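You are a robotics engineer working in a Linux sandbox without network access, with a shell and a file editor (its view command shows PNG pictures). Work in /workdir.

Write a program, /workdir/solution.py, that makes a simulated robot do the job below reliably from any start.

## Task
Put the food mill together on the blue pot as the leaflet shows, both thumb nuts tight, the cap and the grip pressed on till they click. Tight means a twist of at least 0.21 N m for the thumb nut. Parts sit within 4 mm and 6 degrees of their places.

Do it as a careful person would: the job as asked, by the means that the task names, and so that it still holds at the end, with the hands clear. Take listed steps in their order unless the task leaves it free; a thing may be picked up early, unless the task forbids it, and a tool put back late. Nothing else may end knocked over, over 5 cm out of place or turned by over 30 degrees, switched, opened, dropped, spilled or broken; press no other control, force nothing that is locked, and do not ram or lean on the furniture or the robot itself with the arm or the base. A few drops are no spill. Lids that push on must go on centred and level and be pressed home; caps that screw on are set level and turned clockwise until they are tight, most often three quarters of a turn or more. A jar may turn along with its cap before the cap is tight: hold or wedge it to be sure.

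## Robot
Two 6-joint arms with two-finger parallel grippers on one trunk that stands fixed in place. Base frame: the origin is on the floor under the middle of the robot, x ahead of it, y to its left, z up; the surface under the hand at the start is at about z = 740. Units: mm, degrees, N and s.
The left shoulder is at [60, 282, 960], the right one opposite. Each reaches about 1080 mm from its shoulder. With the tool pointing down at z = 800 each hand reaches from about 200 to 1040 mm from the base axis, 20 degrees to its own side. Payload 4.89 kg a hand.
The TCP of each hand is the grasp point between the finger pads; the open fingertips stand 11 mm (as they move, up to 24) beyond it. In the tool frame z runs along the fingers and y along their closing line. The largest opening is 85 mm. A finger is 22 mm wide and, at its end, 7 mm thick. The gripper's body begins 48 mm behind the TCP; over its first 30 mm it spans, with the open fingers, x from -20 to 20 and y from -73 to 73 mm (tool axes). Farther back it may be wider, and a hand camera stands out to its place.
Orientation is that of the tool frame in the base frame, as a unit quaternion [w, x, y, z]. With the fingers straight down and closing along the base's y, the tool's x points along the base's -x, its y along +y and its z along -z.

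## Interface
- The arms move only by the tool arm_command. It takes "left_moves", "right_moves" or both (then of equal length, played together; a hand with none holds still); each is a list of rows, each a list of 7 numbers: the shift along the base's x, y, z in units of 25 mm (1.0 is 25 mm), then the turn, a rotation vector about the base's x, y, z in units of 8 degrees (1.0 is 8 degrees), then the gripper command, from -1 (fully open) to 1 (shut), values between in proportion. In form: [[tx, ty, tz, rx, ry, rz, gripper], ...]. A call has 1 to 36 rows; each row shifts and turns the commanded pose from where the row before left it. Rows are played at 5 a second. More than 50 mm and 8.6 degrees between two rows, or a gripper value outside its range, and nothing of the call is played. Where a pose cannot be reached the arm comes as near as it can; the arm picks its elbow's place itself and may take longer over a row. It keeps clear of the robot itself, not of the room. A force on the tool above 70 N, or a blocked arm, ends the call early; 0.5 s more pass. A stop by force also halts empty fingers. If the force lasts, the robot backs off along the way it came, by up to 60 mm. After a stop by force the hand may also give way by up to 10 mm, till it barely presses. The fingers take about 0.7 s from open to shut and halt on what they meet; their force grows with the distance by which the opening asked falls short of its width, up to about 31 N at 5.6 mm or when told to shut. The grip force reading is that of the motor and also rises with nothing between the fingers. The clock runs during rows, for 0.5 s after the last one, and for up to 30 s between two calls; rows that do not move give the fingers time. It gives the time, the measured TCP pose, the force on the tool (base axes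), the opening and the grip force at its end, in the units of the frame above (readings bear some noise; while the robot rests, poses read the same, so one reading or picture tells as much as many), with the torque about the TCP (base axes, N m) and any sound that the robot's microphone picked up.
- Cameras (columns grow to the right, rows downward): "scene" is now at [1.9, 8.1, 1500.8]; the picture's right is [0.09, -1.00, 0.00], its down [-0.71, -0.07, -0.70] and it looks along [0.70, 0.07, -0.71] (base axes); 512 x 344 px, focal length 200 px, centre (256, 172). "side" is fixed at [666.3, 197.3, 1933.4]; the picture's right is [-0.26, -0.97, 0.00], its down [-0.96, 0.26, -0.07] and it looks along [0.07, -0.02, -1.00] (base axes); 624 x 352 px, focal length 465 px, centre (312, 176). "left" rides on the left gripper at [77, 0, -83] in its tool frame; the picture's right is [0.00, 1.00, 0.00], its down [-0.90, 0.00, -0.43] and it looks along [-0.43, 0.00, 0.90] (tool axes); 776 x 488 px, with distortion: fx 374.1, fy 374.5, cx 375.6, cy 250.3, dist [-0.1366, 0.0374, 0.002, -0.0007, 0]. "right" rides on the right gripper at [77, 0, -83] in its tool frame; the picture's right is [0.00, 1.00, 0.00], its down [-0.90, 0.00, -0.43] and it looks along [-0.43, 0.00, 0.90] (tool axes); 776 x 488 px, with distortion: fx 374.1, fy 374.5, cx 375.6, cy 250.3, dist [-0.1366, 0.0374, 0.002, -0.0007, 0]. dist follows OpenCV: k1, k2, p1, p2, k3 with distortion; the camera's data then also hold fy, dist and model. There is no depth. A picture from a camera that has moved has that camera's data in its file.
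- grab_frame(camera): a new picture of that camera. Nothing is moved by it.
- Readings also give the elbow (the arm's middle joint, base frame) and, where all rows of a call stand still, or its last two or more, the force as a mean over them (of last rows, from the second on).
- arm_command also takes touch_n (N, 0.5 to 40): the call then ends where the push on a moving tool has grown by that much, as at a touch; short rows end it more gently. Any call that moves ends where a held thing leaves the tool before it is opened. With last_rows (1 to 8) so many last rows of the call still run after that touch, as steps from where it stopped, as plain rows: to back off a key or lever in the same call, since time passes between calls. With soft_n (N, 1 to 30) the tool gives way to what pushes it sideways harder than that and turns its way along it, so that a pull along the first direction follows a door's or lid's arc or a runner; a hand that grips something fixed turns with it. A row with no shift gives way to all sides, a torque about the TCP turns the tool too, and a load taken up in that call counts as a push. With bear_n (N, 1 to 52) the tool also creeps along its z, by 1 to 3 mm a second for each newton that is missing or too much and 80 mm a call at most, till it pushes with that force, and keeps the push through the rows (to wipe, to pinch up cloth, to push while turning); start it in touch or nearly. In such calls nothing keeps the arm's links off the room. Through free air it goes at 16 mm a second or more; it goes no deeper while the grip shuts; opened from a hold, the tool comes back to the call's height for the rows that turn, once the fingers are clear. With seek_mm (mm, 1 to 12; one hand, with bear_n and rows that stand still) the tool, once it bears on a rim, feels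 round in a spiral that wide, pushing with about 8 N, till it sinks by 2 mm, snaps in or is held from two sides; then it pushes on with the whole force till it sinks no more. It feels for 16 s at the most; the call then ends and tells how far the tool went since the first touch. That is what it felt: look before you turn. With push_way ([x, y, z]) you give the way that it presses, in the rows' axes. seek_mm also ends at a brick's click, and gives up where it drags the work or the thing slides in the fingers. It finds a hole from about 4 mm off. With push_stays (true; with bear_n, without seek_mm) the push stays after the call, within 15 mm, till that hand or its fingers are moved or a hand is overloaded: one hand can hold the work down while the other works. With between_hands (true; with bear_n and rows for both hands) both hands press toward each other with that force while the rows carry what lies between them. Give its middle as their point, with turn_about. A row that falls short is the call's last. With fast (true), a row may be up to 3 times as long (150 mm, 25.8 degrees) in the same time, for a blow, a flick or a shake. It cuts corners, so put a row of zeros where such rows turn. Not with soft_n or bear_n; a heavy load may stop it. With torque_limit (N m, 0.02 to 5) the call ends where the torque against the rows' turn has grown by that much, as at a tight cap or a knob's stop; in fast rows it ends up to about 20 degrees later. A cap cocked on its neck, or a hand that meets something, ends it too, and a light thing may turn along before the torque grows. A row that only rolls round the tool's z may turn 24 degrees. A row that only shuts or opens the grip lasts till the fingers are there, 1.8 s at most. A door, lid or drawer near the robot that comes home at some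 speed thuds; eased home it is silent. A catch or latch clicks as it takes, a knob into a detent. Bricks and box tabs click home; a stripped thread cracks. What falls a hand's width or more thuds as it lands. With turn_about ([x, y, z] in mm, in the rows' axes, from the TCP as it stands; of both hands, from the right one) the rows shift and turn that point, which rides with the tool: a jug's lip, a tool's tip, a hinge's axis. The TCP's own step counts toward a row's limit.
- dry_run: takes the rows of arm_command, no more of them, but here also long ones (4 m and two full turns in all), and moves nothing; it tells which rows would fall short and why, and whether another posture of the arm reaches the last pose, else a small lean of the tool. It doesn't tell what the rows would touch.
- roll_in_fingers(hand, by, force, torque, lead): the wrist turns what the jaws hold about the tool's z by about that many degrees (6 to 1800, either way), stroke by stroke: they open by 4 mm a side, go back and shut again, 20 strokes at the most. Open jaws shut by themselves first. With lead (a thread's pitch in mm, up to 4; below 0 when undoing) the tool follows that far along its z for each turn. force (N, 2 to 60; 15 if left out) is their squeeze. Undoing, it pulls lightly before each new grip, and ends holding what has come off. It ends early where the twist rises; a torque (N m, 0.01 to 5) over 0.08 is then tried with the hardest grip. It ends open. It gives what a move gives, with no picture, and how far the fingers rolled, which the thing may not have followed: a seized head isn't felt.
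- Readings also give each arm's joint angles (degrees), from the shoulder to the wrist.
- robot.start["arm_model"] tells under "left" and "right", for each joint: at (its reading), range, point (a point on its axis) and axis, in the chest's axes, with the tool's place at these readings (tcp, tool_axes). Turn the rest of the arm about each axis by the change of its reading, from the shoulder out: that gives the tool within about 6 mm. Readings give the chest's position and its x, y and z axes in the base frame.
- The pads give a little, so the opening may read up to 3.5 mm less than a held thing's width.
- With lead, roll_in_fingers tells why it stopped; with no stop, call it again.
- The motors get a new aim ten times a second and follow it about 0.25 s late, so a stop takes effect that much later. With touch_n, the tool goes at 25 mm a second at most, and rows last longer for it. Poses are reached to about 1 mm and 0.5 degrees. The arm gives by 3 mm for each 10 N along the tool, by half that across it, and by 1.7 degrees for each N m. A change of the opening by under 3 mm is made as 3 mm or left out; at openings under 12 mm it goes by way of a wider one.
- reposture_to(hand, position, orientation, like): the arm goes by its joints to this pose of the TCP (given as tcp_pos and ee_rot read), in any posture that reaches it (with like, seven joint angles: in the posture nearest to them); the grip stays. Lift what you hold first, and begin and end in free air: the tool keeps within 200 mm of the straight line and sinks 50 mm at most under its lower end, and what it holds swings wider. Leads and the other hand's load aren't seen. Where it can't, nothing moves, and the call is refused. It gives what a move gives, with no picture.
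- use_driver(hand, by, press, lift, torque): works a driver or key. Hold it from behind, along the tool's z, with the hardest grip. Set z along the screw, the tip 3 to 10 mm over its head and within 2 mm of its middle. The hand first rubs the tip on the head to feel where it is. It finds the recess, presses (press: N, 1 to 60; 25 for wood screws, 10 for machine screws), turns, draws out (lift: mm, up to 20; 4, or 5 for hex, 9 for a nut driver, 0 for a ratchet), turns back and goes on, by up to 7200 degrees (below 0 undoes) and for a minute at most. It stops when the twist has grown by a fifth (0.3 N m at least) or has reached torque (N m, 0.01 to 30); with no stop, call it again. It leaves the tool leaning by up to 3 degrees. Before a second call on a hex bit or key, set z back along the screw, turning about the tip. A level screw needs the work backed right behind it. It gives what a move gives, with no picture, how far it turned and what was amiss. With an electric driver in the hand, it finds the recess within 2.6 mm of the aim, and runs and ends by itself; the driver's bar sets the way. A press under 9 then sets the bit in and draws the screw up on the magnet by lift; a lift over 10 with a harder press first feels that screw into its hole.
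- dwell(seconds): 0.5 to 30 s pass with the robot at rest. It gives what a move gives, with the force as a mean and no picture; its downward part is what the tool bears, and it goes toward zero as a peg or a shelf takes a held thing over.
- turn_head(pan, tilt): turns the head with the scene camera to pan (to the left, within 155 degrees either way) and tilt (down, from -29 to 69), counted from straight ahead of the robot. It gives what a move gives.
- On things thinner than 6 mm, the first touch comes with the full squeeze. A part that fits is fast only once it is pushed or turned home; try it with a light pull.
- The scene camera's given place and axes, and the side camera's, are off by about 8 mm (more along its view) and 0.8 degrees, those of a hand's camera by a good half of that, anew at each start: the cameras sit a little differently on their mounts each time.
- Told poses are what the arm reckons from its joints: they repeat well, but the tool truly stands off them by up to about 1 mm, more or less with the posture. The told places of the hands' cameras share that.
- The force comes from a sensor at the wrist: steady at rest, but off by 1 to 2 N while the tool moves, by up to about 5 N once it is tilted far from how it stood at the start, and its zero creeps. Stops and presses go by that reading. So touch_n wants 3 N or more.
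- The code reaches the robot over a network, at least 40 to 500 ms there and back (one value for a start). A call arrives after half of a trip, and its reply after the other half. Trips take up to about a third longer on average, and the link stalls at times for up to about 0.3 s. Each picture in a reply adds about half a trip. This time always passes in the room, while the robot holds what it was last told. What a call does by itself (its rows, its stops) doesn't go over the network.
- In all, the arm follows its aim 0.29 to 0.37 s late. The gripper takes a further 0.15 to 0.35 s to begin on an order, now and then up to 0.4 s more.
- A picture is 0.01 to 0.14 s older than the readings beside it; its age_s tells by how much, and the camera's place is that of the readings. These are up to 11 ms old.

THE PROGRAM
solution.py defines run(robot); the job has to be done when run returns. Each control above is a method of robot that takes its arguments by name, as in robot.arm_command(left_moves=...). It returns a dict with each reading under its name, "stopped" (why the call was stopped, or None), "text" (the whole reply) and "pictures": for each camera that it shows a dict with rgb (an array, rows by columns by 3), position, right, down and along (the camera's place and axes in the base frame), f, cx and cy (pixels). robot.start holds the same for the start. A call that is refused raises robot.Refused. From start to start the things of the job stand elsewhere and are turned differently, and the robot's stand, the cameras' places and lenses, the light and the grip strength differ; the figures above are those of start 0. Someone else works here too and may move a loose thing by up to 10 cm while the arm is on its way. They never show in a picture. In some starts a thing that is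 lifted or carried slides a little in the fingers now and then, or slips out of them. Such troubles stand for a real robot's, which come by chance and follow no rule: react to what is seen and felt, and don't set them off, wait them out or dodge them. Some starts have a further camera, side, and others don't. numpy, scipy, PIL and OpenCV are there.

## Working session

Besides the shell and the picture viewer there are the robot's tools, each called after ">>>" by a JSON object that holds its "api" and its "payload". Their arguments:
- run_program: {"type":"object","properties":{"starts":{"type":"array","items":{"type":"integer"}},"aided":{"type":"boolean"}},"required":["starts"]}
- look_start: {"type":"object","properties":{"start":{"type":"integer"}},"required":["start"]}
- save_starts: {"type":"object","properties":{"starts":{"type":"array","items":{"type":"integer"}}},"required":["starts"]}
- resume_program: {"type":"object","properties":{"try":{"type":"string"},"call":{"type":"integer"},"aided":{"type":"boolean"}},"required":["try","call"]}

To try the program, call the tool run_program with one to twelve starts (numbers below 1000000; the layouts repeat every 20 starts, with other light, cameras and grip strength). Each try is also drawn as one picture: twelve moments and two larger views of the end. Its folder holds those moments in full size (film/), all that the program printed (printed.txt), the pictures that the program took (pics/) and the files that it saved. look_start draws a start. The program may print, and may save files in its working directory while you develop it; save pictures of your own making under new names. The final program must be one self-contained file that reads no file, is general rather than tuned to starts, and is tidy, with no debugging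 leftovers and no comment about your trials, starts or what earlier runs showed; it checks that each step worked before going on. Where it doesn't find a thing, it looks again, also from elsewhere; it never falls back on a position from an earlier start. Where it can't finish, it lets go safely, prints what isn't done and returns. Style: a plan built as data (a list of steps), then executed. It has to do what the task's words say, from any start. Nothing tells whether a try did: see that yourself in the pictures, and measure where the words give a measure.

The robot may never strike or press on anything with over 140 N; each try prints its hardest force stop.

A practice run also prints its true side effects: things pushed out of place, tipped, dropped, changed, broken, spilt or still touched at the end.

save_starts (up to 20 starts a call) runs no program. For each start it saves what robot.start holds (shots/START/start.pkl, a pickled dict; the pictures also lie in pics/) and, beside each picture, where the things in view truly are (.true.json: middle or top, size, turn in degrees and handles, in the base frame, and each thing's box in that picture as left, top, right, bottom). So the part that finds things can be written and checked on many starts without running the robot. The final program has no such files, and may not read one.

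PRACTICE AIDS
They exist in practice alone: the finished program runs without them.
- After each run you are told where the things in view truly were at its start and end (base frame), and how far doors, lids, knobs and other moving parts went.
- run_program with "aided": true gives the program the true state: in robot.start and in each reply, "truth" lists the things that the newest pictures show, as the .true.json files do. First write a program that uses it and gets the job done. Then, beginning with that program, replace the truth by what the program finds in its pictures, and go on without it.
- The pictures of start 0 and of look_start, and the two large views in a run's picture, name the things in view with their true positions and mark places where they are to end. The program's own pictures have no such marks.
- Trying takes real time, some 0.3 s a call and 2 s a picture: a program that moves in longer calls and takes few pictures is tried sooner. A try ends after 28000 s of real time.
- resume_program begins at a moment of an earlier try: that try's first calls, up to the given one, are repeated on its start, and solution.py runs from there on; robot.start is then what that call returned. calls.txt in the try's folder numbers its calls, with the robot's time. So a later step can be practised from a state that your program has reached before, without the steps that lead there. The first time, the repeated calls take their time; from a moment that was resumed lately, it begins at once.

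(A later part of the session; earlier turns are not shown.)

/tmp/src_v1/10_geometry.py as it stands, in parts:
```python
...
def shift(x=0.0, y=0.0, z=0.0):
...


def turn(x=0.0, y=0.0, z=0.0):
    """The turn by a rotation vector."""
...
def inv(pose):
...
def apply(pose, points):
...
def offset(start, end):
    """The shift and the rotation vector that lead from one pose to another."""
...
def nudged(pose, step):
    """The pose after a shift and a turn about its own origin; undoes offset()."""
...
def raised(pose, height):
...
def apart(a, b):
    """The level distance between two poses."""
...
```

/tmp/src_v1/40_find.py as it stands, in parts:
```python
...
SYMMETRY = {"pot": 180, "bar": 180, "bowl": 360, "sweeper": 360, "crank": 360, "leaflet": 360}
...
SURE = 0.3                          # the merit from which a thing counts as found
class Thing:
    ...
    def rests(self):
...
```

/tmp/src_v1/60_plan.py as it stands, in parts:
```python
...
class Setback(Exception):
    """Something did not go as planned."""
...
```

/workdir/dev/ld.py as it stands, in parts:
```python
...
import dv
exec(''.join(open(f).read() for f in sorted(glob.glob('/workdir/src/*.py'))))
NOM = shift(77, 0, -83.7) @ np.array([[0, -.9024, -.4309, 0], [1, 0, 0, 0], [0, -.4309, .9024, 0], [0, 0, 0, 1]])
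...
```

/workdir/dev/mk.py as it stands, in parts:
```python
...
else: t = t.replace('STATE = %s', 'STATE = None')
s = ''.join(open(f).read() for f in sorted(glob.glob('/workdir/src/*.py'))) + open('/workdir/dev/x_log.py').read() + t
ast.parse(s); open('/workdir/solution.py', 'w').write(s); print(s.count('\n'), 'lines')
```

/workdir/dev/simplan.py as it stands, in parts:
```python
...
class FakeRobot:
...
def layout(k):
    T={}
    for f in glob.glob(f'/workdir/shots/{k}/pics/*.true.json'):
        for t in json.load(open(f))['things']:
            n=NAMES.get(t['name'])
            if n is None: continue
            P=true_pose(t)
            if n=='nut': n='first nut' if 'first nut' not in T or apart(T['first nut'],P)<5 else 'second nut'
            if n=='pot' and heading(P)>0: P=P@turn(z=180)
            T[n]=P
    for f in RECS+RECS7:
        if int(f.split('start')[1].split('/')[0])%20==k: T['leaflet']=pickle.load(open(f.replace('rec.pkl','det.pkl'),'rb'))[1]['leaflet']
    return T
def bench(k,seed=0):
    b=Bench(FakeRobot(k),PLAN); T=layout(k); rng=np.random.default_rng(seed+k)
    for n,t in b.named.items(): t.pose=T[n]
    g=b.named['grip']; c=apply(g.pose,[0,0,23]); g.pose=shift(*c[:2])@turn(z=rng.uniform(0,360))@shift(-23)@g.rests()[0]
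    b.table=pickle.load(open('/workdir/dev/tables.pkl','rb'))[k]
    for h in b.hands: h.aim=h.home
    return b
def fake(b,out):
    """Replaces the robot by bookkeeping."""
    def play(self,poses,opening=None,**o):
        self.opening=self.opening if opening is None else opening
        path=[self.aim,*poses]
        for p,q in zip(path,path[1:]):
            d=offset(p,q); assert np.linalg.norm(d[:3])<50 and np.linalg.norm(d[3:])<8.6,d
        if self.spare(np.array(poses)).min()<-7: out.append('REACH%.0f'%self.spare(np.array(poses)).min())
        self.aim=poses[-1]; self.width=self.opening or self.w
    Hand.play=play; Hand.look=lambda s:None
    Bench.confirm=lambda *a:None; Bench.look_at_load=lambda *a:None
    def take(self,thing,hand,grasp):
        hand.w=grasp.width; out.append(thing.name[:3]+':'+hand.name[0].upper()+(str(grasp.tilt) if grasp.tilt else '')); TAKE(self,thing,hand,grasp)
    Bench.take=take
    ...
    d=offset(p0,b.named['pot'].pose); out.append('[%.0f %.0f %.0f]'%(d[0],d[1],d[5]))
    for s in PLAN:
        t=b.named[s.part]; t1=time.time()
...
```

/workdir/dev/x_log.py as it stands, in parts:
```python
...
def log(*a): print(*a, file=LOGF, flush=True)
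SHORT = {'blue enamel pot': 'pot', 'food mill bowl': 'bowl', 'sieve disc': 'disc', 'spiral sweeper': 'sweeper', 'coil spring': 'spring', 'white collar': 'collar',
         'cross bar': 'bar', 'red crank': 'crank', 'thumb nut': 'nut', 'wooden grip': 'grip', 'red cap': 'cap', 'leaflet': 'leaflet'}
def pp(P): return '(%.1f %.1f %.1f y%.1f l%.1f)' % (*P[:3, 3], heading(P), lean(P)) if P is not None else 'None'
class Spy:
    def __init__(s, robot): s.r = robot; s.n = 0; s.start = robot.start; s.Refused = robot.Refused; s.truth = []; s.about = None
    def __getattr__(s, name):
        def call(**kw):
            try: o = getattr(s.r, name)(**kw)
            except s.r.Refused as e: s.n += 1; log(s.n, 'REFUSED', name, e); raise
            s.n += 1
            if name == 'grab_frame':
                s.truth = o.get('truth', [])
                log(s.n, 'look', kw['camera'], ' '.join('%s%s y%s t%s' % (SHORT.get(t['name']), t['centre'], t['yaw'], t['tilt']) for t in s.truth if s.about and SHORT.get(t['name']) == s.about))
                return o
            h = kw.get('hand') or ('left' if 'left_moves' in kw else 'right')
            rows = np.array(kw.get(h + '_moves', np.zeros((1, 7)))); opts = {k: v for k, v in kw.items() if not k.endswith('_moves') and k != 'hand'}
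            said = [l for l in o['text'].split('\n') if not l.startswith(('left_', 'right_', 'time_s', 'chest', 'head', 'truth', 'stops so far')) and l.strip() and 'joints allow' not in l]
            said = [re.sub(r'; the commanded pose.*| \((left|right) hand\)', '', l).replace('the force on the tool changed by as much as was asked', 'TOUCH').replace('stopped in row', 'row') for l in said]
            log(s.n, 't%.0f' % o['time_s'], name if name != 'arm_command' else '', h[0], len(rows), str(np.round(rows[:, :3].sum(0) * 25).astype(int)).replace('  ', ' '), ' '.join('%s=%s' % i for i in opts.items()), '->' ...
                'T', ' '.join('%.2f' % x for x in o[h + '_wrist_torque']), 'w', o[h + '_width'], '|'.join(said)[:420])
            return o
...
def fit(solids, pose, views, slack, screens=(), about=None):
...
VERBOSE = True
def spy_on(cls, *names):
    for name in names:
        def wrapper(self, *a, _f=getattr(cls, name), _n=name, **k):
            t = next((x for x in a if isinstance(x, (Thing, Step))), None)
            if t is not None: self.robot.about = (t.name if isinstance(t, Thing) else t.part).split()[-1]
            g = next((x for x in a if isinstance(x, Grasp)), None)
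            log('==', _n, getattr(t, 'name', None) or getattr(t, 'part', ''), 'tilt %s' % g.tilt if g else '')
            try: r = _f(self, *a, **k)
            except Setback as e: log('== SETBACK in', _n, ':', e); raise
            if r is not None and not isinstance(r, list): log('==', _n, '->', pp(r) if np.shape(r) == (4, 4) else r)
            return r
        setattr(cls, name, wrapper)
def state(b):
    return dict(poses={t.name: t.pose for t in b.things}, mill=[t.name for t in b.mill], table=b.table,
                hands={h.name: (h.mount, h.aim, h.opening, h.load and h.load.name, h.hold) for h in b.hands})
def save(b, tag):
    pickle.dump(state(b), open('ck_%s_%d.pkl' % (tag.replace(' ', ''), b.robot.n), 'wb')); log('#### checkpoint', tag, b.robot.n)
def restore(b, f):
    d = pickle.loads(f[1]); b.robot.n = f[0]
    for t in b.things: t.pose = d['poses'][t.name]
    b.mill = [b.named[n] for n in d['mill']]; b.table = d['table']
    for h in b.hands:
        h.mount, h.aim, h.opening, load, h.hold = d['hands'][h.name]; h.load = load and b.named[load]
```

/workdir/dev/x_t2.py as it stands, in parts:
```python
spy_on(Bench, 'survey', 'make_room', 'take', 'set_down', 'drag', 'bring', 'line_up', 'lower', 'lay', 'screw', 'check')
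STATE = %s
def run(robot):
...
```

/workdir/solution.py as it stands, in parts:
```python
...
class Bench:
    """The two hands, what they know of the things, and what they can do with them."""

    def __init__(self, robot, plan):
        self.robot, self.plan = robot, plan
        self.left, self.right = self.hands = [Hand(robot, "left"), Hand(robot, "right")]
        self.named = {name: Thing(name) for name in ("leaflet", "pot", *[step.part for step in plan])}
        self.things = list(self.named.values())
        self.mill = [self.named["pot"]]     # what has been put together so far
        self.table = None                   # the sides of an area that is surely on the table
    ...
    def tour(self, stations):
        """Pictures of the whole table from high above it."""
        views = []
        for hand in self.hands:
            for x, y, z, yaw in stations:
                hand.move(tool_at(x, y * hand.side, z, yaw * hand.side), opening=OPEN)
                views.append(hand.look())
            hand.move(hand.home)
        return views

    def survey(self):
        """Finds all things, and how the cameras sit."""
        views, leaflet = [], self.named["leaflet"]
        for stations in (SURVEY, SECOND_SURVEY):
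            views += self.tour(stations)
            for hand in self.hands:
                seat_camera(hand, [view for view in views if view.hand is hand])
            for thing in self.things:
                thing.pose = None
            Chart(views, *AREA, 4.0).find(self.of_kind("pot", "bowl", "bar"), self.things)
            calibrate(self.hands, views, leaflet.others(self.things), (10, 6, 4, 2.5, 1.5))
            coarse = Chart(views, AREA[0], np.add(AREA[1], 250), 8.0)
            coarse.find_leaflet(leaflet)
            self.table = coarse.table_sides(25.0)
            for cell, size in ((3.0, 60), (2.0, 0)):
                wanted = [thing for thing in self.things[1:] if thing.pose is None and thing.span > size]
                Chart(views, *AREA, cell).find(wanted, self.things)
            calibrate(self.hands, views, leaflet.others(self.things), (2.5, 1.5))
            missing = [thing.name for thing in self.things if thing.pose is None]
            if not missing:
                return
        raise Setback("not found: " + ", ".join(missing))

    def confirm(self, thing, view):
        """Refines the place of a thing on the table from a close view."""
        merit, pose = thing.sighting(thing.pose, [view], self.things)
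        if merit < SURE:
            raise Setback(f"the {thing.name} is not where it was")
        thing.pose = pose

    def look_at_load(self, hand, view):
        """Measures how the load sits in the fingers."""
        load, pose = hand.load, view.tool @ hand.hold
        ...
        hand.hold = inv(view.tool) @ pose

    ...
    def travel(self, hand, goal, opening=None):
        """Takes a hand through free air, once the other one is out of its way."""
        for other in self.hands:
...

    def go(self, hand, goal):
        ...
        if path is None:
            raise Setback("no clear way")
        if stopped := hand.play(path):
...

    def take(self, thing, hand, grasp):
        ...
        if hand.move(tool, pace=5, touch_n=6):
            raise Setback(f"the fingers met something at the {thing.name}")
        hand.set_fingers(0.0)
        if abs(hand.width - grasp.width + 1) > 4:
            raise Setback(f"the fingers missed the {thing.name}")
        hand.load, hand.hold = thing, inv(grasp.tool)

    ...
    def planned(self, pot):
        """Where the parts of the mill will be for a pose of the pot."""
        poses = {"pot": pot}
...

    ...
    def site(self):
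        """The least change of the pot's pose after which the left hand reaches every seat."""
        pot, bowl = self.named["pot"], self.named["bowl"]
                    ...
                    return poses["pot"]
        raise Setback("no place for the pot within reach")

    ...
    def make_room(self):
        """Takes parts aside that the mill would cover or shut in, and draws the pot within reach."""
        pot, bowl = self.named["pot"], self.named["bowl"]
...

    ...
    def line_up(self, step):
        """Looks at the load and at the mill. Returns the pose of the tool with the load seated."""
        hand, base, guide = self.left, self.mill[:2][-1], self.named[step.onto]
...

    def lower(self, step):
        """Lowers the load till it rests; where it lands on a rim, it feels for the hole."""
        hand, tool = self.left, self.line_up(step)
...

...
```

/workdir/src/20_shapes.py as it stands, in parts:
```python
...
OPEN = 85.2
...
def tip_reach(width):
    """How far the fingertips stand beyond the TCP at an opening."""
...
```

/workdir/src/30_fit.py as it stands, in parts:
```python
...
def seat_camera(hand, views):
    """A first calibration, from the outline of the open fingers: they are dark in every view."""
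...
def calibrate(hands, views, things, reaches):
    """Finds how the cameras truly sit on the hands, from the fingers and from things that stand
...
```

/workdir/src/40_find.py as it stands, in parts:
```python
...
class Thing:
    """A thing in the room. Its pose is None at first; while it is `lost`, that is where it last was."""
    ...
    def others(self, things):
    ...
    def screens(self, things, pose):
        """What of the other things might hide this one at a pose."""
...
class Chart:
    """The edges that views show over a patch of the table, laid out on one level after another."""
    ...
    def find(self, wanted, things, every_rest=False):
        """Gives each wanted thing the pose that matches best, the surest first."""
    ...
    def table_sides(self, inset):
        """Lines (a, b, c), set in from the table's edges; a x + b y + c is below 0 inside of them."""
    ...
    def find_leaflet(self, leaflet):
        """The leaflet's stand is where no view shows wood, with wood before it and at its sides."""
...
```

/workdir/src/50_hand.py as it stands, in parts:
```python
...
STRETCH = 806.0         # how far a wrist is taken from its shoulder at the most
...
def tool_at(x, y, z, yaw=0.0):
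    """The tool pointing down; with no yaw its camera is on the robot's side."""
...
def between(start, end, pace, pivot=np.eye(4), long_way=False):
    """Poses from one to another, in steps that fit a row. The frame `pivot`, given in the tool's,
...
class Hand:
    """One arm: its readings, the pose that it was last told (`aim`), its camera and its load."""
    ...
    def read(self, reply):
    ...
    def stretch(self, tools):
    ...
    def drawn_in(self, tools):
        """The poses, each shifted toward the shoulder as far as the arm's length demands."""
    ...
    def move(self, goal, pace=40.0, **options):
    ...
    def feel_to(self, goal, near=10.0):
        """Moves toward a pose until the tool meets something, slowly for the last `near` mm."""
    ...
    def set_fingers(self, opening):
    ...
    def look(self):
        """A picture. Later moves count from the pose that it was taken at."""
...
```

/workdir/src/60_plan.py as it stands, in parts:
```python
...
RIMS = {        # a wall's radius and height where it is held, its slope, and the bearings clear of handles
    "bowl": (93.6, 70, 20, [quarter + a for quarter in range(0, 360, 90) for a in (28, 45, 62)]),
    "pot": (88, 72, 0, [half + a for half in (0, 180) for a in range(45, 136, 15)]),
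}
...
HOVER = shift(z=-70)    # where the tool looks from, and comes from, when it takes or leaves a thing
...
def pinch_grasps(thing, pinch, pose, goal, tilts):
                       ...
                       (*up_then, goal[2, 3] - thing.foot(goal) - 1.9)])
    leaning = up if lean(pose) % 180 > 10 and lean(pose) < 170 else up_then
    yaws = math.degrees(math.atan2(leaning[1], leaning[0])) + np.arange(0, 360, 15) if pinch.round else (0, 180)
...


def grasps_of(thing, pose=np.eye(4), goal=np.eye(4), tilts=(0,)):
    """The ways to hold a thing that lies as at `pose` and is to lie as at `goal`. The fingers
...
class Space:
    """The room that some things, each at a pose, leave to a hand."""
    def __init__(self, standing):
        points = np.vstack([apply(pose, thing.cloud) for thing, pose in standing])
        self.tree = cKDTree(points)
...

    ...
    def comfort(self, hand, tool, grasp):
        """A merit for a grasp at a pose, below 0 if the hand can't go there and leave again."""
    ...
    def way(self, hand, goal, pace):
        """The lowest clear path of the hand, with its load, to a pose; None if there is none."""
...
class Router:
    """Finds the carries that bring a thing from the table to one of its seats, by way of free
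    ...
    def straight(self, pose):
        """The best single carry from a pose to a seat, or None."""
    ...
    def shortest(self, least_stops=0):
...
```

```bash
cd /workdir && export OMP_NUM_THREADS=1 OPENBLAS_NUM_THREADS=1 && sed -i 's/leaning = up if lean(pose) % 180 > 10 and lean(pose) < 170 else up_then/leaning = up if 10 < lean(pose) < 170 else up_then/' src/60_plan.py && cat > src/70_work.py <<'EOF'


# ----------------------------------------------------------------------------------------------
# The work at the table
# ----------------------------------------------------------------------------------------------

class Seat(NamedTuple):
    """Where a part belongs, and three heights above that place."""
    onto: str
    place: np.ndarray   # in the frame of the part that it goes onto
    rest: float         # where its weight alone leaves it
    entry: float        # where it first meets the mill
    clear: float        # from where the camera sees past it


SEATS = {
    "bowl": Seat("pot", shift(z=48.5), 0, 36, 55),
    "disc": Seat("bowl", shift(z=3.5), 0, 8, 90),
    "sweeper": Seat("disc", shift(z=2.8), 0, 20, 90),
    "spring": Seat("sweeper", shift(z=34.2), 0, 83, 97),
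    "collar": Seat("sweeper", shift(z=62.2), 0, 55, 72),
    "bar": Seat("bowl", shift(z=80), 0, 44, 58),
    "first nut": Seat("bowl", shift(-110, 0, 90), 6.3, 11, 33),
    "second nut": Seat("bowl", shift(110, 0, 90), 6.3, 11, 33),
    "crank": Seat("sweeper", shift(z=89.7), 0, 27, 44),
    "cap": Seat("sweeper", shift(z=105.7), 4, 11, 32),
    "grip": Seat("crank", shift(70, 0, 9.5), 4, 27, 46),
}
SURVEY = (      # x, y, z and yaw of the left hand; the right hand takes the mirror image
    (570, 420, 1100, 0), (770, 480, 1100, 25), (770, 230, 1090, -25), (590, 170, 1100, 0))
SECOND_SURVEY = ((680, 560, 1040, 40), (800, 380, 1040, 70), (720, 150, 1040, -70), (540, 260, 1040, -30))
AREA = (440, -560), (1150, 900)
TWIST, PITCH = 0.32, 1.0    # to what torque the nuts are tightened, in N m, and their thread


class Bench:
    """The two hands, what they know of the things, and what they can do with them."""

    def __init__(self, robot):
        self.robot = robot
        self.left, self.right = self.hands = [Hand(robot, "left"), Hand(robot, "right")]
        self.named = {name: Thing(name) for name in ("leaflet", "pot", *SEATS)}
        self.things = list(self.named.values())
        self.pot, self.bowl = self.named["pot"], self.named["bowl"]
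        self.mill = [self.pot]      # what has been put together so far
        self.table = None           # the sides of an area that is surely on the table

    def of_kind(self, *kinds):
        return [thing for thing in self.things if thing.kind in kinds]

    def seat(self, part):
        return self.named[SEATS[part.name].onto].pose @ SEATS[part.name].place

    # Looking

    def tour(self, stations):
        """Pictures of the whole table from high above it."""
        views = []
        for hand in self.hands:
            for x, y, z, yaw in stations:
                self.travel(hand, tool_at(x, y * hand.side, z, yaw * hand.side), OPEN)
                views.append(hand.look())
        return views

    def circle(self, hand, pose, yaws):
        """Pictures of a place from several sides."""
        views = []
        for yaw in yaws:
            self.travel(hand, hand.drawn_in(tool_at(*pose[:2, 3], 1000, yaw)), OPEN)
            views.append(hand.look())
        return views

    def survey(self):
        """Finds all things, and how the cameras sit."""
        views, leaflet = [], self.named["leaflet"]
        for stations in (SURVEY, SECOND_SURVEY):
            views += self.tour(stations)
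            for hand in self.hands:
                seat_camera(hand, [view for view in views if view.hand is hand])
            for thing in self.things:
                thing.pose, thing.lost = None, True
            Chart(views, *AREA, 4.0).find(self.of_kind("pot", "bowl", "bar"), self.things)
            calibrate(self.hands, views, leaflet.others(self.things), (10, 6, 4, 2.5, 1.5))
            coarse = Chart(views, AREA[0], np.add(AREA[1], 250), 8.0)
            coarse.find_leaflet(leaflet)
            self.table = coarse.table_sides(25.0)
            for cell, size in ((3.0, 60), (2.0, 0)):
                wanted = [thing for thing in self.things[1:] if thing.lost and thing.span > size]
                Chart(views, *AREA, cell).find(wanted, self.things, every_rest=stations is SECOND_SURVEY)
            calibrate(self.hands, views, leaflet.others(self.things), (2.5, 1.5))
            if not (missing := [thing.name for thing in self.things if thing.lost]):
                return
        raise Setback("not found: " + ", ".join(missing))

    def look_for(self, thing):
        """Finds a lost thing: around its last place first, then all over the table."""
        hand, last = self.left if thing.pose[1, 3] > 0 else self.right, thing.pose[:2, 3]
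        views = self.circle(hand, thing.pose, (-60, 0, 60))
        Chart(views, last - 220, last + 220, 2.0).find([thing], self.things, every_rest=True)
        for stations in (SURVEY, SECOND_SURVEY):
            if thing.lost:
                views += self.tour(stations)
                Chart(views, *AREA, 2.0).find([thing], self.things, every_rest=True)
        if thing.lost:
            raise Setback(f"the {thing.name} is nowhere to be seen")

    def confirm(self, thing, view):
        """Refines the place of a thing from a close view."""
        merit, pose = thing.sighting(thing.pose, [view], self.things)
        if merit < SURE:
            thing.lost = True
            raise Setback(f"the {thing.name} is not where it was")
        thing.pose = pose

    def look_at_load(self, hand, view):
        """Measures how the load sits in the fingers."""
        load, pose = hand.load, view.tool @ hand.hold
        about, slack = (pose, (2, 2, 2, 2, 2, 3)) if load.kind in RIMS else (view.tool, (1, 0.3, 2, 0.5, 2, 0.5))
        pose, support = fit(load.solids, pose, [view], slack, about=about)
        if support < 0.45:
            raise Setback(f"the {load.name} has shifted in the fingers")
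        hand.hold = inv(view.tool) @ pose

    def follow(self, part, views, slack, screens=()):
        """Refits a part of the mill; what sits on it goes along."""
        pose, support = fit(part.solids, part.pose, views, slack, [*part.screens(self.things, part.pose), *screens])
        if support < SURE:
            raise Setback(f"the {part.name} is not in its place")
        self.shift_part(part, pose)

    def shift_part(self, part, pose):
        for rider in self.mill[1:]:
            if SEATS[rider.name].onto == part.name:
                self.shift_part(rider, pose @ inv(part.pose) @ rider.pose)
        part.pose = pose

    def inspect(self):
        """Two views of the mill, in which the pot and the bowl are found anew."""
        views = self.circle(self.left, self.pot.pose, (-45, 45))
        self.pot.pose = fit(self.pot.solids, self.pot.pose, views, (1.5, 1.5, 0, 0, 0, 1.5),
                            self.pot.screens(self.things, self.pot.pose))[0]
        self.follow(self.bowl, views, (3, 3, 0.5, 0, 0, 3))
        return views

    def check(self, part, height=0.0):
        """Makes sure that a part sits in its place, or so much above it."""
        views, yaw = self.inspect(), 3 * (part.kind in SYMMETRY)
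        pose, support = fit(part.solids, part.pose, views, (1.5, 1.5, 3, 1.5, 1.5, yaw),
                            part.screens(self.things, part.pose))
        miss = offset(raised(self.seat(part), height), pose)
        if support < SURE or (np.abs(miss) > (4, 4, 2, 4, 4, 6)).any():
            raise Setback(f"the {part.name} does not sit right")
        part.pose = nudged(raised(self.seat(part), height), miss * (1, 1, 0, 0, 0, 1))
        return miss

    # Moving

    def space(self, *without):
        return Space([(thing, thing.pose) for thing in self.things if thing not in without and thing.pose is not None])

    def travel(self, hand, goal, opening=None):
        """Takes a hand through free air, once the other one is out of its way."""
        for other in self.hands:
            if other is not hand and apart(other.aim, other.home) > 20:
                self.go(other, other.home)
        hand.opening = hand.opening if opening is None else opening
        self.go(hand, goal)

    def go(self, hand, goal):
        path = self.space(hand.load).way(hand, goal, 40.0 if hand.load is None else 25.0)
        if path is None:
            raise Setback("no clear way")
        hand.play(path)

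    def reach_for(self, thing, hand, grasp):
        """Brings the open fingers around a thing."""
        self.travel(hand, thing.pose @ grasp.tool @ HOVER, grasp.opening)
        self.confirm(thing, hand.look())
        tool = thing.pose @ grasp.tool
        hand.move(tool @ shift(z=-55))
        hand.aim = hand.pose
        if hand.move(tool, pace=5, touch_n=6):
            raise Setback(f"the fingers met something at the {thing.name}")

    def take(self, thing, hand, grasp):
        self.reach_for(thing, hand, grasp)
        hand.set_fingers(0.0)
        if abs(hand.width - grasp.width + 1) > 4 or hand.width < 1.0:
            raise Setback(f"the fingers missed the {thing.name}")
        hand.load, hand.hold = thing, inv(grasp.tool)

    def back_off(self, hand):
        hand.move(hand.drawn_in(hand.aim @ HOVER), pace=15)

    def let_go(self, hand):
        load, hand.load = hand.load, None
        hand.set_fingers(min(round(hand.width) + 18.0, OPEN))
        self.back_off(hand)

    def set_down(self, hand, goal):
        """Lowers the load onto the table at a pose, and lets go of it."""
        tool = goal @ inv(hand.hold)
        self.travel(hand, hand.drawn_in(raised(tool, 60)))
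        hand.feel_to(raised(tool, -5), near=12)
        hand.load.pose = goal
        self.let_go(hand)

    def ferry(self, thing, carry):
        self.take(thing, carry.hand, carry.grasp)
        self.back_off(carry.hand)
        self.set_down(carry.hand, carry.goal)

    def drag(self, thing, goal, grasps):
        """Slides a thing to a pose without lifting it."""
        space, hand = self.space(thing), self.left
        rated = [(min(merit, space.comfort(hand, goal @ grasp.tool, grasp)), grasp)
                 for merit, _, grasp in space.takes(thing.pose, grasps, [hand])]
        merit, grasp = max(rated, key=lambda pair: pair[0], default=(-1, None))
        if merit < 0:
            raise Setback(f"no hold on the {thing.name}")
        before = thing.pose
        self.take(thing, hand, grasp)
        hand.play(between(hand.aim, goal @ grasp.tool, 5.0, hand.hold))
        self.let_go(hand)
        thing.pose = goal

    def recover(self):
        """Empties the hands and takes them up. A load goes back to where it came from."""
        for hand in self.hands:
            load = hand.load
            if load is not None:
                load.lost = True
                if hand.width < 1.0:
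                    load.pose, hand.load = hand.pose @ hand.hold, None
                else:
                    hand.move(hand.drawn_in(raised(hand.aim, 110)), pace=10)
                    self.set_down(hand, load.pose)
            if hand.pose[2, 3] < 990:
                if hand.width < hand.opening - 3 or hand.opening == 0:
                    hand.set_fingers(min(hand.width + 18.0, OPEN))
                self.back_off(hand)

    # Getting ready

    def planned(self, pot):
        """Where the parts of the mill will be for a pose of the pot."""
        poses = {"pot": pot}
        for name, seat in SEATS.items():
            built = self.named[name] in self.mill
            poses[name] = self.named[name].pose if built else poses[seat.onto] @ seat.place
        return poses

    def router(self, part, pot):
        poses = self.planned(pot)
        standing = [(other, other.pose) for other in part.others(self.things)]
        coming = [(other, poses[other.name]) for other in (self.pot, self.bowl) if other is not part]
        seats = [poses[part.name] @ turn(z=yaw) for yaw in range(0, 360, SYMMETRY.get(part.kind, 30))]
        return Router(part, self.hands, Space(standing), Space(standing + coming), self.table, seats,
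                      SEATS[part.name].clear)

    def site(self):
        """The least change of the pot's pose after which the left hand reaches every seat."""
        fixed = Space([(thing, thing.pose) for thing in self.of_kind("leaflet", "bowl", "sweeper")])
        holds = {name: shift(z=seat.clear) @ grasps_of(self.named[name])[0].tool
                 for name, seat in SEATS.items() if name != "bowl"}
        changes = itertools.product(range(-150, 151, 10), range(-150, 151, 10), range(-20, 21, 10))
        for x, y, yaw in sorted(changes, key=lambda c: math.hypot(c[0], c[1], 1.2 * c[2])):
            poses = self.planned(nudged(self.pot.pose, np.array([x, y, 0, 0, 0, yaw])))
            if self.left.stretch([poses[name] @ tool for name, tool in holds.items()]).max() < STRETCH - 6:
                mill = np.vstack([apply(poses[thing.name], thing.cloud) for thing in (self.pot, self.bowl)])
                if fixed.tree.query(mill)[0].min() > 10:
                    return poses["pot"]
        raise Setback("no place for the pot within reach")

    def put_aside(self, part, pot):
        if part.lost:
            return self.look_for(part)
        route = self.router(part, pot).shortest(least_stops=1)
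        if route is None:
            raise Setback(f"no way to take the {part.name} aside")
        self.ferry(part, route[0])

    def make_room(self):
        """Takes parts aside that the mill would cover or shut in, and draws the pot within reach."""
        pot = self.pot
        if pot.lost:
            self.look_for(pot)
        pot.pose = pot.pose @ turn(z=180 * (pot.pose[0, 1] < 0))     # its y points away from the robot
        site = self.site()
        mill = Space([(pot, pose) for pose in between(site, pot.pose, 15.0)]
                     + [(pot, site), (self.bowl, self.planned(site)["bowl"])])
        for part in self.things[3:]:
            for _ in range(3):
                room = mill.room(apply(part.pose, part.cloud))
                if part.lost or room < 15 or room < 60 and not self.router(part, site).straight(part.pose):
                    self.put_aside(part, site)
        if np.abs(offset(pot.pose, site)).max() > 1:
            self.drag(pot, site, grasps_of(pot))
            pot.lost = True
            self.look_for(pot)
            pot.pose = pot.pose @ turn(z=180 * (pot.pose[0, 1] < 0))

    # Putting together

    def bring(self, part):
        """Fetches a part, over stops on the table if need be, to above its seat."""
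        for _ in range(6):
            route = self.router(part, self.pot.pose).shortest()
            if route is None:
                around = Space([(part, part.pose)])
                loose = {other: around.room(apply(other.pose, other.cloud))
                         for other in self.things[1:] if other is not part and other not in self.mill}
                if not loose or min(loose.values()) > 50:
                    break
                self.put_aside(min(loose, key=loose.get), self.pot.pose)
            elif len(route) > 1:
                self.ferry(part, route[0])
            else:
                hand, grasp, seat = route[0]
                self.take(part, hand, grasp)
                self.back_off(hand)
                self.travel(hand, raised(seat, SEATS[part.name].clear) @ grasp.tool)
                same = inv(seat) @ self.seat(part)      # a turn that leaves the part as it is
                hand.hold, part.pose = hand.hold @ same, part.pose @ same
                return
        raise Setback(f"no way to bring the {part.name} to its place")

    def line_up(self, part):
        """Looks at the load and at the mill. Returns the pose of the tool with the load seated."""
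        hand, base, guide = self.left, self.mill[:2][-1], self.named[SEATS[part.name].onto]
        view = hand.look()
        self.look_at_load(hand, view)
        held = [(part.solids, view.tool @ hand.hold)]
        self.follow(base, [view], (3, 3, 0.5, 0, 0, 1.5), held)
        if guide is not base:
            self.follow(guide, [view], (0.7, 0.7, 0, 0.3, 0.3, 2 * (guide.kind in SYMMETRY)), held)
        return self.seat(part) @ inv(hand.hold)

    def lower(self, part):
        """Lowers the load till it rests; where it lands on a rim, it feels for the hole."""
        hand, seat, tool = self.left, SEATS[part.name], self.line_up(part)
        hand.move(raised(tool, seat.entry + 6), pace=5, touch_n=8)
        hand.aim, goal = hand.pose, raised(tool, seat.rest - 3)
        for _ in range(3):
            hand.move(goal, pace=2, touch_n=5)
            if hand.aim[2, 3] - goal[2, 3] < 5.5:
                return
            hand.play([hand.aim] * 2, bear_n=8, seek_mm=4)
            goal = raised(hand.aim, min(goal[2, 3] - hand.aim[2, 3], -1))
        raise Setback(f"the {part.name} does not go on")

    def place(self, name):
        part = self.named[name]
        if part.lost:
            self.look_for(part)
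        self.bring(part)
        self.lower(part)
        part.pose = raised(self.seat(part), SEATS[name].rest)
        self.mill.append(part)
        self.let_go(self.left)
        self.check(part, SEATS[name].rest)

    def tighten(self, name):
        nut, hand = self.named[name], self.left
        takes = self.space(nut, self.named["bar"], self.bowl).takes(nut.pose, grasps_of(nut), [hand])
        if not takes:
            raise Setback(f"no hold on the {name}")
        self.reach_for(nut, hand, takes[0][2])
        for _ in range(5):
            hand.read(self.robot.roll_in_fingers(hand=hand.name, by=1800, torque=TWIST, lead=PITCH))
            hand.aim, hand.opening = hand.pose, hand.width
            if hand.reply["stopped"]:
                break
        tight = "twist" in (hand.reply["stopped"] or "")
        self.back_off(hand)
        nut.pose = self.seat(nut)
        self.check(nut)
        if not tight:
            raise Setback(f"the {name} does not get tight")

    def press(self, name):
        part, hand = self.named[name], self.left
        tool = tool_at(*apply(part.pose, [0, 0, part.cloud[:, 2].max() + tip_reach(0.0)]))
        self.travel(hand, raised(tool, 20), 0.0)
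        hand.aim = hand.pose
        hand.feel_to(raised(tool, -6), near=12)
        for force in (10, 20, 30, 40, 50):
            hand.play([hand.aim] * 8, bear_n=force)
            if "click" in hand.reply["text"]:
                break
        self.back_off(hand)
        part.pose = self.seat(part)
        self.check(part)

    def true_up(self):
        """Centres the mill on the pot, with its lugs over the handles."""
        bar = self.named["bar"]
        grasps = [grasp._replace(tool=shift(-55) @ grasp.tool) for grasp in grasps_of(bar)]
        for _ in range(4):
            goal = self.seat(self.bowl)
            if apart(goal, self.bowl.pose) < 2 and abs(offset(goal, self.bowl.pose)[5]) < 2:
                return
            self.drag(bar, goal @ inv(self.bowl.pose) @ bar.pose, grasps)
            self.shift_part(self.bowl, goal)
            bar.pose = self.seat(bar)
            self.inspect()
        raise Setback("the bowl does not stay centred on the pot")

    def stand_clear(self):
        for hand in self.hands:
            self.go(hand, hand.home)
EOF
cat > src/80_run.py <<'EOF'


# ----------------------------------------------------------------------------------------------
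# The plan
# ----------------------------------------------------------------------------------------------

PLAN = [
    ("survey",),
    ("make_room",),
    ("place", "bowl"),
    ("place", "disc"),
    ("place", "sweeper"),
    ("place", "spring"),
    ("place", "collar"),
    ("place", "bar"),
    ("place", "first nut"),
    ("tighten", "first nut"),
    ("place", "second nut"),
    ("tighten", "second nut"),
    ("place", "crank"),
    ("place", "cap"),
    ("press", "cap"),
    ("place", "grip"),
    ("press", "grip"),
    ("true_up",),
    ("stand_clear",),
]
TRIES = 6


def carry_out(bench, action, *parts):
    """Tries a step until it works. Returns None, or what went wrong the last time."""
    trouble = None
    for _ in range(TRIES):
        try:
            if trouble:
                bench.recover()
            return getattr(bench, action)(*parts)
        except (Setback, bench.robot.Refused) as setback:
            trouble = str(setback)
    return trouble


def run(robot):
    bench = Bench(robot)
    for number, step in enumerate(PLAN):
        if trouble := carry_out(bench, *step):
            carry_out(bench, "recover")
            carry_out(bench, "stand_clear")
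            print(f"Stopped, as {trouble}. Not done:", "; ".join(map(" ".join, PLAN[number:-1])))
            return
    print("The food mill is put together.")
EOF
python3 - <<'EOF'
s=open('/workdir/src/60_plan.py').read()
s=s.replace('''        points = np.vstack([apply(pose, thing.cloud) for thing, pose in standing])''','''        points = np.vstack([(0, 0, 0), *[apply(pose, thing.cloud) for thing, pose in standing]])''')
open('/workdir/src/60_plan.py','w').write(s)
s=open('/workdir/dev/x_log.py').read()
a=s.index('def spy_on')
s=s[:a]+'''def spy_on(cls, *names):
    for name in names:
        def wrapper(self, *a, _f=getattr(cls, name), _n=name, **k):
            t = next((x.name if isinstance(x, Thing) else x for x in a if isinstance(x, (Thing, str))), None)
            if t is not None: self.robot.about = t.split()[-1]
            g = next((x for x in a if isinstance(x, Grasp)), None)
            if _n in TOP: save(self, _n + (t or ''))
            log('==', _n, t or '', 'tilt %.0f' % g.tilt if g else ''); t0 = time.process_time()
            try: r = _f(self, *a, **k)
            except Setback as e:
                if not hasattr(e, 'seen'): log('== SETBACK in', _n, ':', e); e.seen = 1
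                raise
            if r is not None and not isinstance(r, list): log('==', _n, '->', pp(r) if np.shape(r) == (4, 4) else r)
            if _n in ('look_for', 'survey'): log('== found', {x.name: pp(x.pose) for x in self.things if t in (None, x.name)}, 'cpu %.0f' % (time.process_time() - t0))
            return r
        setattr(cls, name, wrapper)
TOP = ('make_room', 'place', 'tighten', 'press', 'true_up', 'recover', 'lower')
def state(b):
    return dict(poses={t.name: t.pose for t in b.things}, lost=[t.name for t in b.things if t.lost], mill=[t.name for t in b.mill], table=b.table,
                hands={h.name: (h.mount, h.aim, h.opening, h.load and h.load.name, h.hold) for h in b.hands})
def save(b, tag):
    os.makedirs('ck', exist_ok=True)
    pickle.dump(state(b), open('ck_%s_%d.pkl' % (tag.replace(' ', ''), b.robot.n), 'wb'))
def restore(b, f):
    d = pickle.loads(f[1]); b.robot.n = f[0]
    for t in b.things: t.pose = d['poses'][t.name]; t.lost = t.name in d.get('lost', [])
    b.mill = [b.named[n] for n in d['mill']]; b.table = d['table']
    for h in b.hands:
        h.mount, h.aim, h.opening, load, h.hold = d['hands'][h.name]; h.load = load and b.named[load]
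_find = Chart.find
def quiet_find(self, wanted, things, every_rest=False):
    global VERBOSE
    VERBOSE = False; _s = Thing.sighting; seen = []
    def sighting(t, *a):
        r = _s(t, *a); seen.append((r[0], t.name, r[1])); return r
    Thing.sighting = sighting
    try: _find(self, wanted, things, every_rest)
    finally: VERBOSE = True; Thing.sighting = _s
    if len(wanted) == 1: log('    sightings', *['%.2f%s' % (m, pp(p)) for m, n, p in sorted(seen, key=lambda x: -x[0])[:3]])
Chart.find = quiet_find
spy_on(Bench, 'survey', 'make_room', 'take', 'set_down', 'drag', 'look_for', 'line_up', 'lower', 'place', 'tighten', 'press', 'true_up', 'check', 'recover')
'''
s=s.replace("    os.makedirs('ck', exist_ok=True)\n","")
# report unexpected moves of things
s=s.replace("""                s.truth = o.get('truth', [])
""","""                s.truth = o.get('truth', [])
                for t in s.truth:
                    n = SHORT.get(t['name'], t['name']); c = np.array(t['centre']); old = s.last.setdefault(n, [])
                    if n != s.about and len(old) >= 1 + (n == 'nut') and min(np.linalg.norm(c - x) for x in old) > 8: log('   MOVED', n, old[-1], c, 't', t['tilt'])
                    if not old or min(np.linalg.norm(c - x) for x in old) > 1: old.append(c)
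""").replace("s.about = None\n","s.about = None; s.last = {}\n")
open('/workdir/dev/x_log.py','w').write(s)
s=open('/workdir/dev/simplan.py').read()
s=s.replace("Bench(FakeRobot(k),PLAN)","Bench(FakeRobot(k))").replace("t.pose=T[n]","t.pose=T[n]; t.lost=False").replace("g.rests()[0]","g.rests[0]")
s=s.replace("Bench.confirm=lambda *a:None;","Bench.confirm=lambda *a:None; Bench.look_for=lambda s,t:setattr(t,'lost',False);").replace("self.aim=poses[-1];","self.aim=self.pose=poses[-1];")
s=s.replace("(str(grasp.tilt) if grasp.tilt else '')","('%.0f'%grasp.tilt if grasp.tilt>1 else '')")
a=s.index("    for s in PLAN:")
s=s[:a]+'''    for name in SEATS:
        t=b.named[name]; t1=time.time()
        if len(sys.argv)>3 and len(t.rests)>1:
            r=t.rests[min(int(sys.argv[3]),len(t.rests)-1)]; c=apply(t.pose,t.middle); P=turn(z=np.random.default_rng(k).uniform(0,360))@r; t.pose=shift(*(c-apply(P,t.middle))[:2])@P
        try:
            b.bring(t); b.left.move(b.seat(t)@inv(b.left.hold)); t.pose=b.seat(t); b.let_go(b.left)
        except Setback as e:
            out.append('FAIL:'+name+('' if 'no way to bring' in str(e) else ' '+str(e))); t.pose=b.planned(b.pot.pose)[name]
            for h in b.hands: h.load=None; h.aim=h.home
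        b.mill.append(t)
        try: b.circle(b.left,b.pot.pose,(-45,45))
        except Setback as e: out.append('INSP '+str(e))
        if time.time()-t1>8: out.append('(%ds)'%(time.time()-t1))
    print(' '.join(out),'%ds'%(time.time()-t0),flush=True)
'''
open('/workdir/dev/simplan.py','w').write(s)
EOF
(timeout 500 python3 dev/simplan.py 'range(0,10)' > /tmp/a.txt 2>&1 & timeout 500 python3 dev/simplan.py 'range(10,20)' > /tmp/b.txt 2>&1; wait); cat /tmp/a.txt /tmp/b.txt
```

```text
0: fir:L [0 0 0] bow:L dis:L swe:R swe:L spr:L col:L bar:L fir:L sec:L cra:L cap:L gri:L45 gri:L 16s
1: [0 0 0] bow:L dis:R dis:L swe:R swe:L spr:L col:L bar:L fir:L sec:L cra:L cap:L gri:R45 gri:L 15s
2: col:L [0 0 0] bow:L dis:L15 dis:L swe:R swe:L spr:L col:L bar:L fir:L sec:L cra:L cap:L gri:L45 gri:L 16s
3: sec:L cra:L [0 0 0] bow:L dis:R dis:L swe:R swe:L spr:L col:L bar:L fir:L sec:L cra:L cap:L gri:R49 gri:L 15s
4: dis:R15 spr:L fir:L pot:L [-10 0 -10] bow:L dis:L swe:R swe:L spr:L col:L bar:L fir:L sec:L cra:L cap:L gri:R gri:R69 gri:L 15s
5: dis:L25 [0 0 0] bow:L dis:L swe:R swe:L spr:L col:L bar:L fir:L sec:L cra:L cap:L gri:L45 gri:L 13s
6: spr:R fir:R pot:L [-20 0 -10] bow:L dis:R dis:L swe:R swe:L spr:L col:L bar:R bar:L fir:L sec:L cra:L cap:L gri:R45 gri:L 15s
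7: spr:L fir:L gri:R45 [0 0 0] bow:L dis:L swe:R swe:L spr:L col:L bar:L fir:L sec:L cra:L cap:L gri:L 18s
8: dis:R35 spr:L col:L fir:L gri:L45 pot:L [-30 0 -20] bow:L dis:L swe:R35 swe:L spr:L col:L bar:L fir:L sec:L cra:L cap:R cap:L gri:L 17s
9: col:L fir:L cap:L [0 0 0] bow:L dis:L swe:R swe:L spr:L col:L bar:L fir:L sec:L cra:L cap:L gri:R35 gri:R69 gri:L 19s
10: spr:L [0 0 0] bow:L dis:L swe:R swe:L spr:L col:L bar:L fir:L sec:L cra:L cap:L gri:R45 gri:L 14s
11: spr:L col:L [0 0 0] bow:L dis:L15 dis:L swe:R35 swe:L spr:L col:L bar:L fir:L sec:L cra:L cap:L gri:L69 gri:L 19s
12: dis:R35 fir:L [0 0 0] bow:L dis:L swe:R swe:L spr:L col:L bar:L fir:L sec:L cra:L cap:L gri:L45 gri:L 16s
13: [0 0 0] bow:L dis:L swe:R swe:L spr:L col:L bar:L fir:L sec:L cra:L cap:L gri:L45 gri:L 14s
14: [0 0 0] bow:L dis:L swe:R swe:L spr:L col:L bar:L fir:L sec:L cra:L cap:L35 cap:L gri:R45 gri:L 17s
15: fir:L [0 0 0] bow:L dis:R dis:L swe:R swe:L spr:L col:L bar:R bar:L fir:L sec:L cra:L cap:L gri:R45 gri:L 13s
16: [0 0 0] bow:L dis:R dis:L swe:R swe:L spr:L col:L bar:L fir:L sec:L cra:R cra:L cap:L gri:R45 gri:L 14s
17: dis:L25 fir:R cap:L gri:R49 pot:L [-30 0 -10] bow:L dis:L swe:R swe:L spr:L col:L bar:R bar:L fir:L sec:L cra:L cap:L gri:L 17s
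18: dis:R15 spr:L pot:L [-30 20 -20] bow:L dis:L swe:R swe:L spr:L col:L bar:R15 bar:L fir:L sec:L cra:R cra:L cap:L gri:L45 gri:L 11s
19: fir:L gri:R45 [0 0 0] bow:L dis:L swe:R swe:L spr:L col:L bar:L fir:L sec:L cra:L cap:L gri:L 16s
```

```bash
cd /workdir && cat > dev/x_run.py <<'EOF'

STATE = %s
FROM, TO = None, None
def prepare(b): pass
#HOOK
def run(robot):
    b = Bench(Spy(robot)); plan = PLAN
    try:
        if STATE:
            restore(b, STATE); prepare(b)
            for h in b.hands: h.aim = h.pose
        for step in PLAN[PLAN.index(FROM) if FROM else 0:PLAN.index(TO) if TO else None]:
            if trouble := carry_out(b, *step):
                log('#### FAILED', step, trouble); print('FAILED', step, trouble); carry_out(b, 'recover'); carry_out(b, 'stand_clear'); break
        else: log('#### DONE'); save(b, 'end')
    except Exception:
        log(traceback.format_exc()); print('CRASH')
EOF
cat > dev/mk.py <<'EOF'
# usage: mk.py [checkpoint.pkl ['hook code']] -> solution.py = src + harness (+ embedded checkpoint)
import sys, glob, pickle, ast
t = open('/workdir/dev/x_run.py').read()
ck = sys.argv[1] if len(sys.argv) > 1 and sys.argv[1] != '-' else None
t = t.replace('STATE = %s', 'STATE = %r' % (ck and (int(ck.split('_')[-1][:-4]), open(ck, 'rb').read()),))
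if len(sys.argv) > 2: t = t.replace('#HOOK', sys.argv[2])
s = ''.join(open(f).read() for f in sorted(glob.glob('/workdir/src/*.py'))) + open('/workdir/dev/x_log.py').read() + t
ast.parse(s); open('/workdir/solution.py', 'w').write(s); print(s.count('\n'), 'lines')
EOF
cat > dev/lg.sh <<'EOF'
#!/bin/bash
# filtered log: drops plain moves
grep -v -E "^[0-9]+ t[0-9]+  [lr] [0-9]+ \[[^]]*\]  -> .* w [0-9.]+ $" "$1" | sed -E 's/ T [-0-9. ]+ w/ w/; s/  +/ /g; s/\[ /[/g' | cut -c1-${2:-170}
EOF
chmod +x dev/lg.sh; python3 dev/mk.py runs/011_start0/ck_crank_186.pkl "
FROM=('place','crank')
def prepare(b):
    b.robot.n=192; b.named['crank'].lost=True; b.left.opening=OPEN; b.inspect()
"; export OMP_NUM_THREADS=1 OPENBLAS_NUM_THREADS=1; (for r in 1 2 3; do timeout 400 python3 dev/simplan.py '[0,4,8,13]' 0 $r; done > /tmp/a.txt 2>&1 &)
```

```text
1733 lines
```

>>> {"api": "resume_program", "payload": {"try": "011_start0", "call": 192, "aided": true}}

```text
start 0: the program ran to its end; ended at 1042 s after 145 calls; force stops 1, the hardest at 70 N; side effects: none; picture: runs/013_start0/film.png
truly, at the start (base frame, mm): blue enamel pot middle [799.0, 226.0, 783.0], turned -90.0 degrees; food mill bowl middle [873.0, 611.0, 790.0], turned 29.0 degrees; sieve disc middle [830.0, -1.0, 751.0], turned -82.0 degrees; spiral sweeper middle [827.0, -183.0, 798.0], turned -63.0 degrees; coil spring middle [574.0, 88.0, 754.0], turned 18.0 degrees; white collar middle [653.0, 494.0, 746.0], turned -92.0 degrees; cross bar middle [692.0, -80.0, 748.0], turned -82.0 degrees; red crank middle [592.0, -15.0, 758.0], turned 146.0 degrees; thumb nut middle [611.0, 275.0, 748.0], turned 115.0 degrees; thumb nut middle [628.0, 337.0, 748.0], turned -24.0 degrees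; wooden grip middle [576.0, -175.0, 755.0], turned 13.0 degrees; red cap middle [558.0, -102.0, 749.0], turned -36.0 degrees
truly, at the end (base frame, mm): blue enamel pot middle [800.0, 224.0, 783.0], turned -91.0 degrees; food mill bowl middle [757.0, 227.0, 840.0], turned -94.0 degrees; sieve disc middle [802.0, 224.0, 804.0], turned -49.0 degrees; spiral sweeper middle [802.0, 224.0, 854.0], turned -92.0 degrees; coil spring middle [802.0, 225.0, 843.0], turned 45.0 degrees; white collar middle [802.0, 224.0, 863.0], turned -121.0 degrees; cross bar middle [803.0, 224.0, 877.0], turned -94.0 degrees; red crank middle [801.0, 188.0, 901.0], turned -92.0 degrees; thumb nut middle [811.0, 333.0, 888.0], turned 133.0 degrees; thumb nut middle [794.0, 114.0, 888.0], turned -77.0 degrees; wooden grip middle [576.0, -169.0, 754.0], turned 81.0 degrees; red cap middle [802.0, 224.0, 912.0], turned -15.0 degrees
FAILED ('place', 'cap') the cap does not sit right
```

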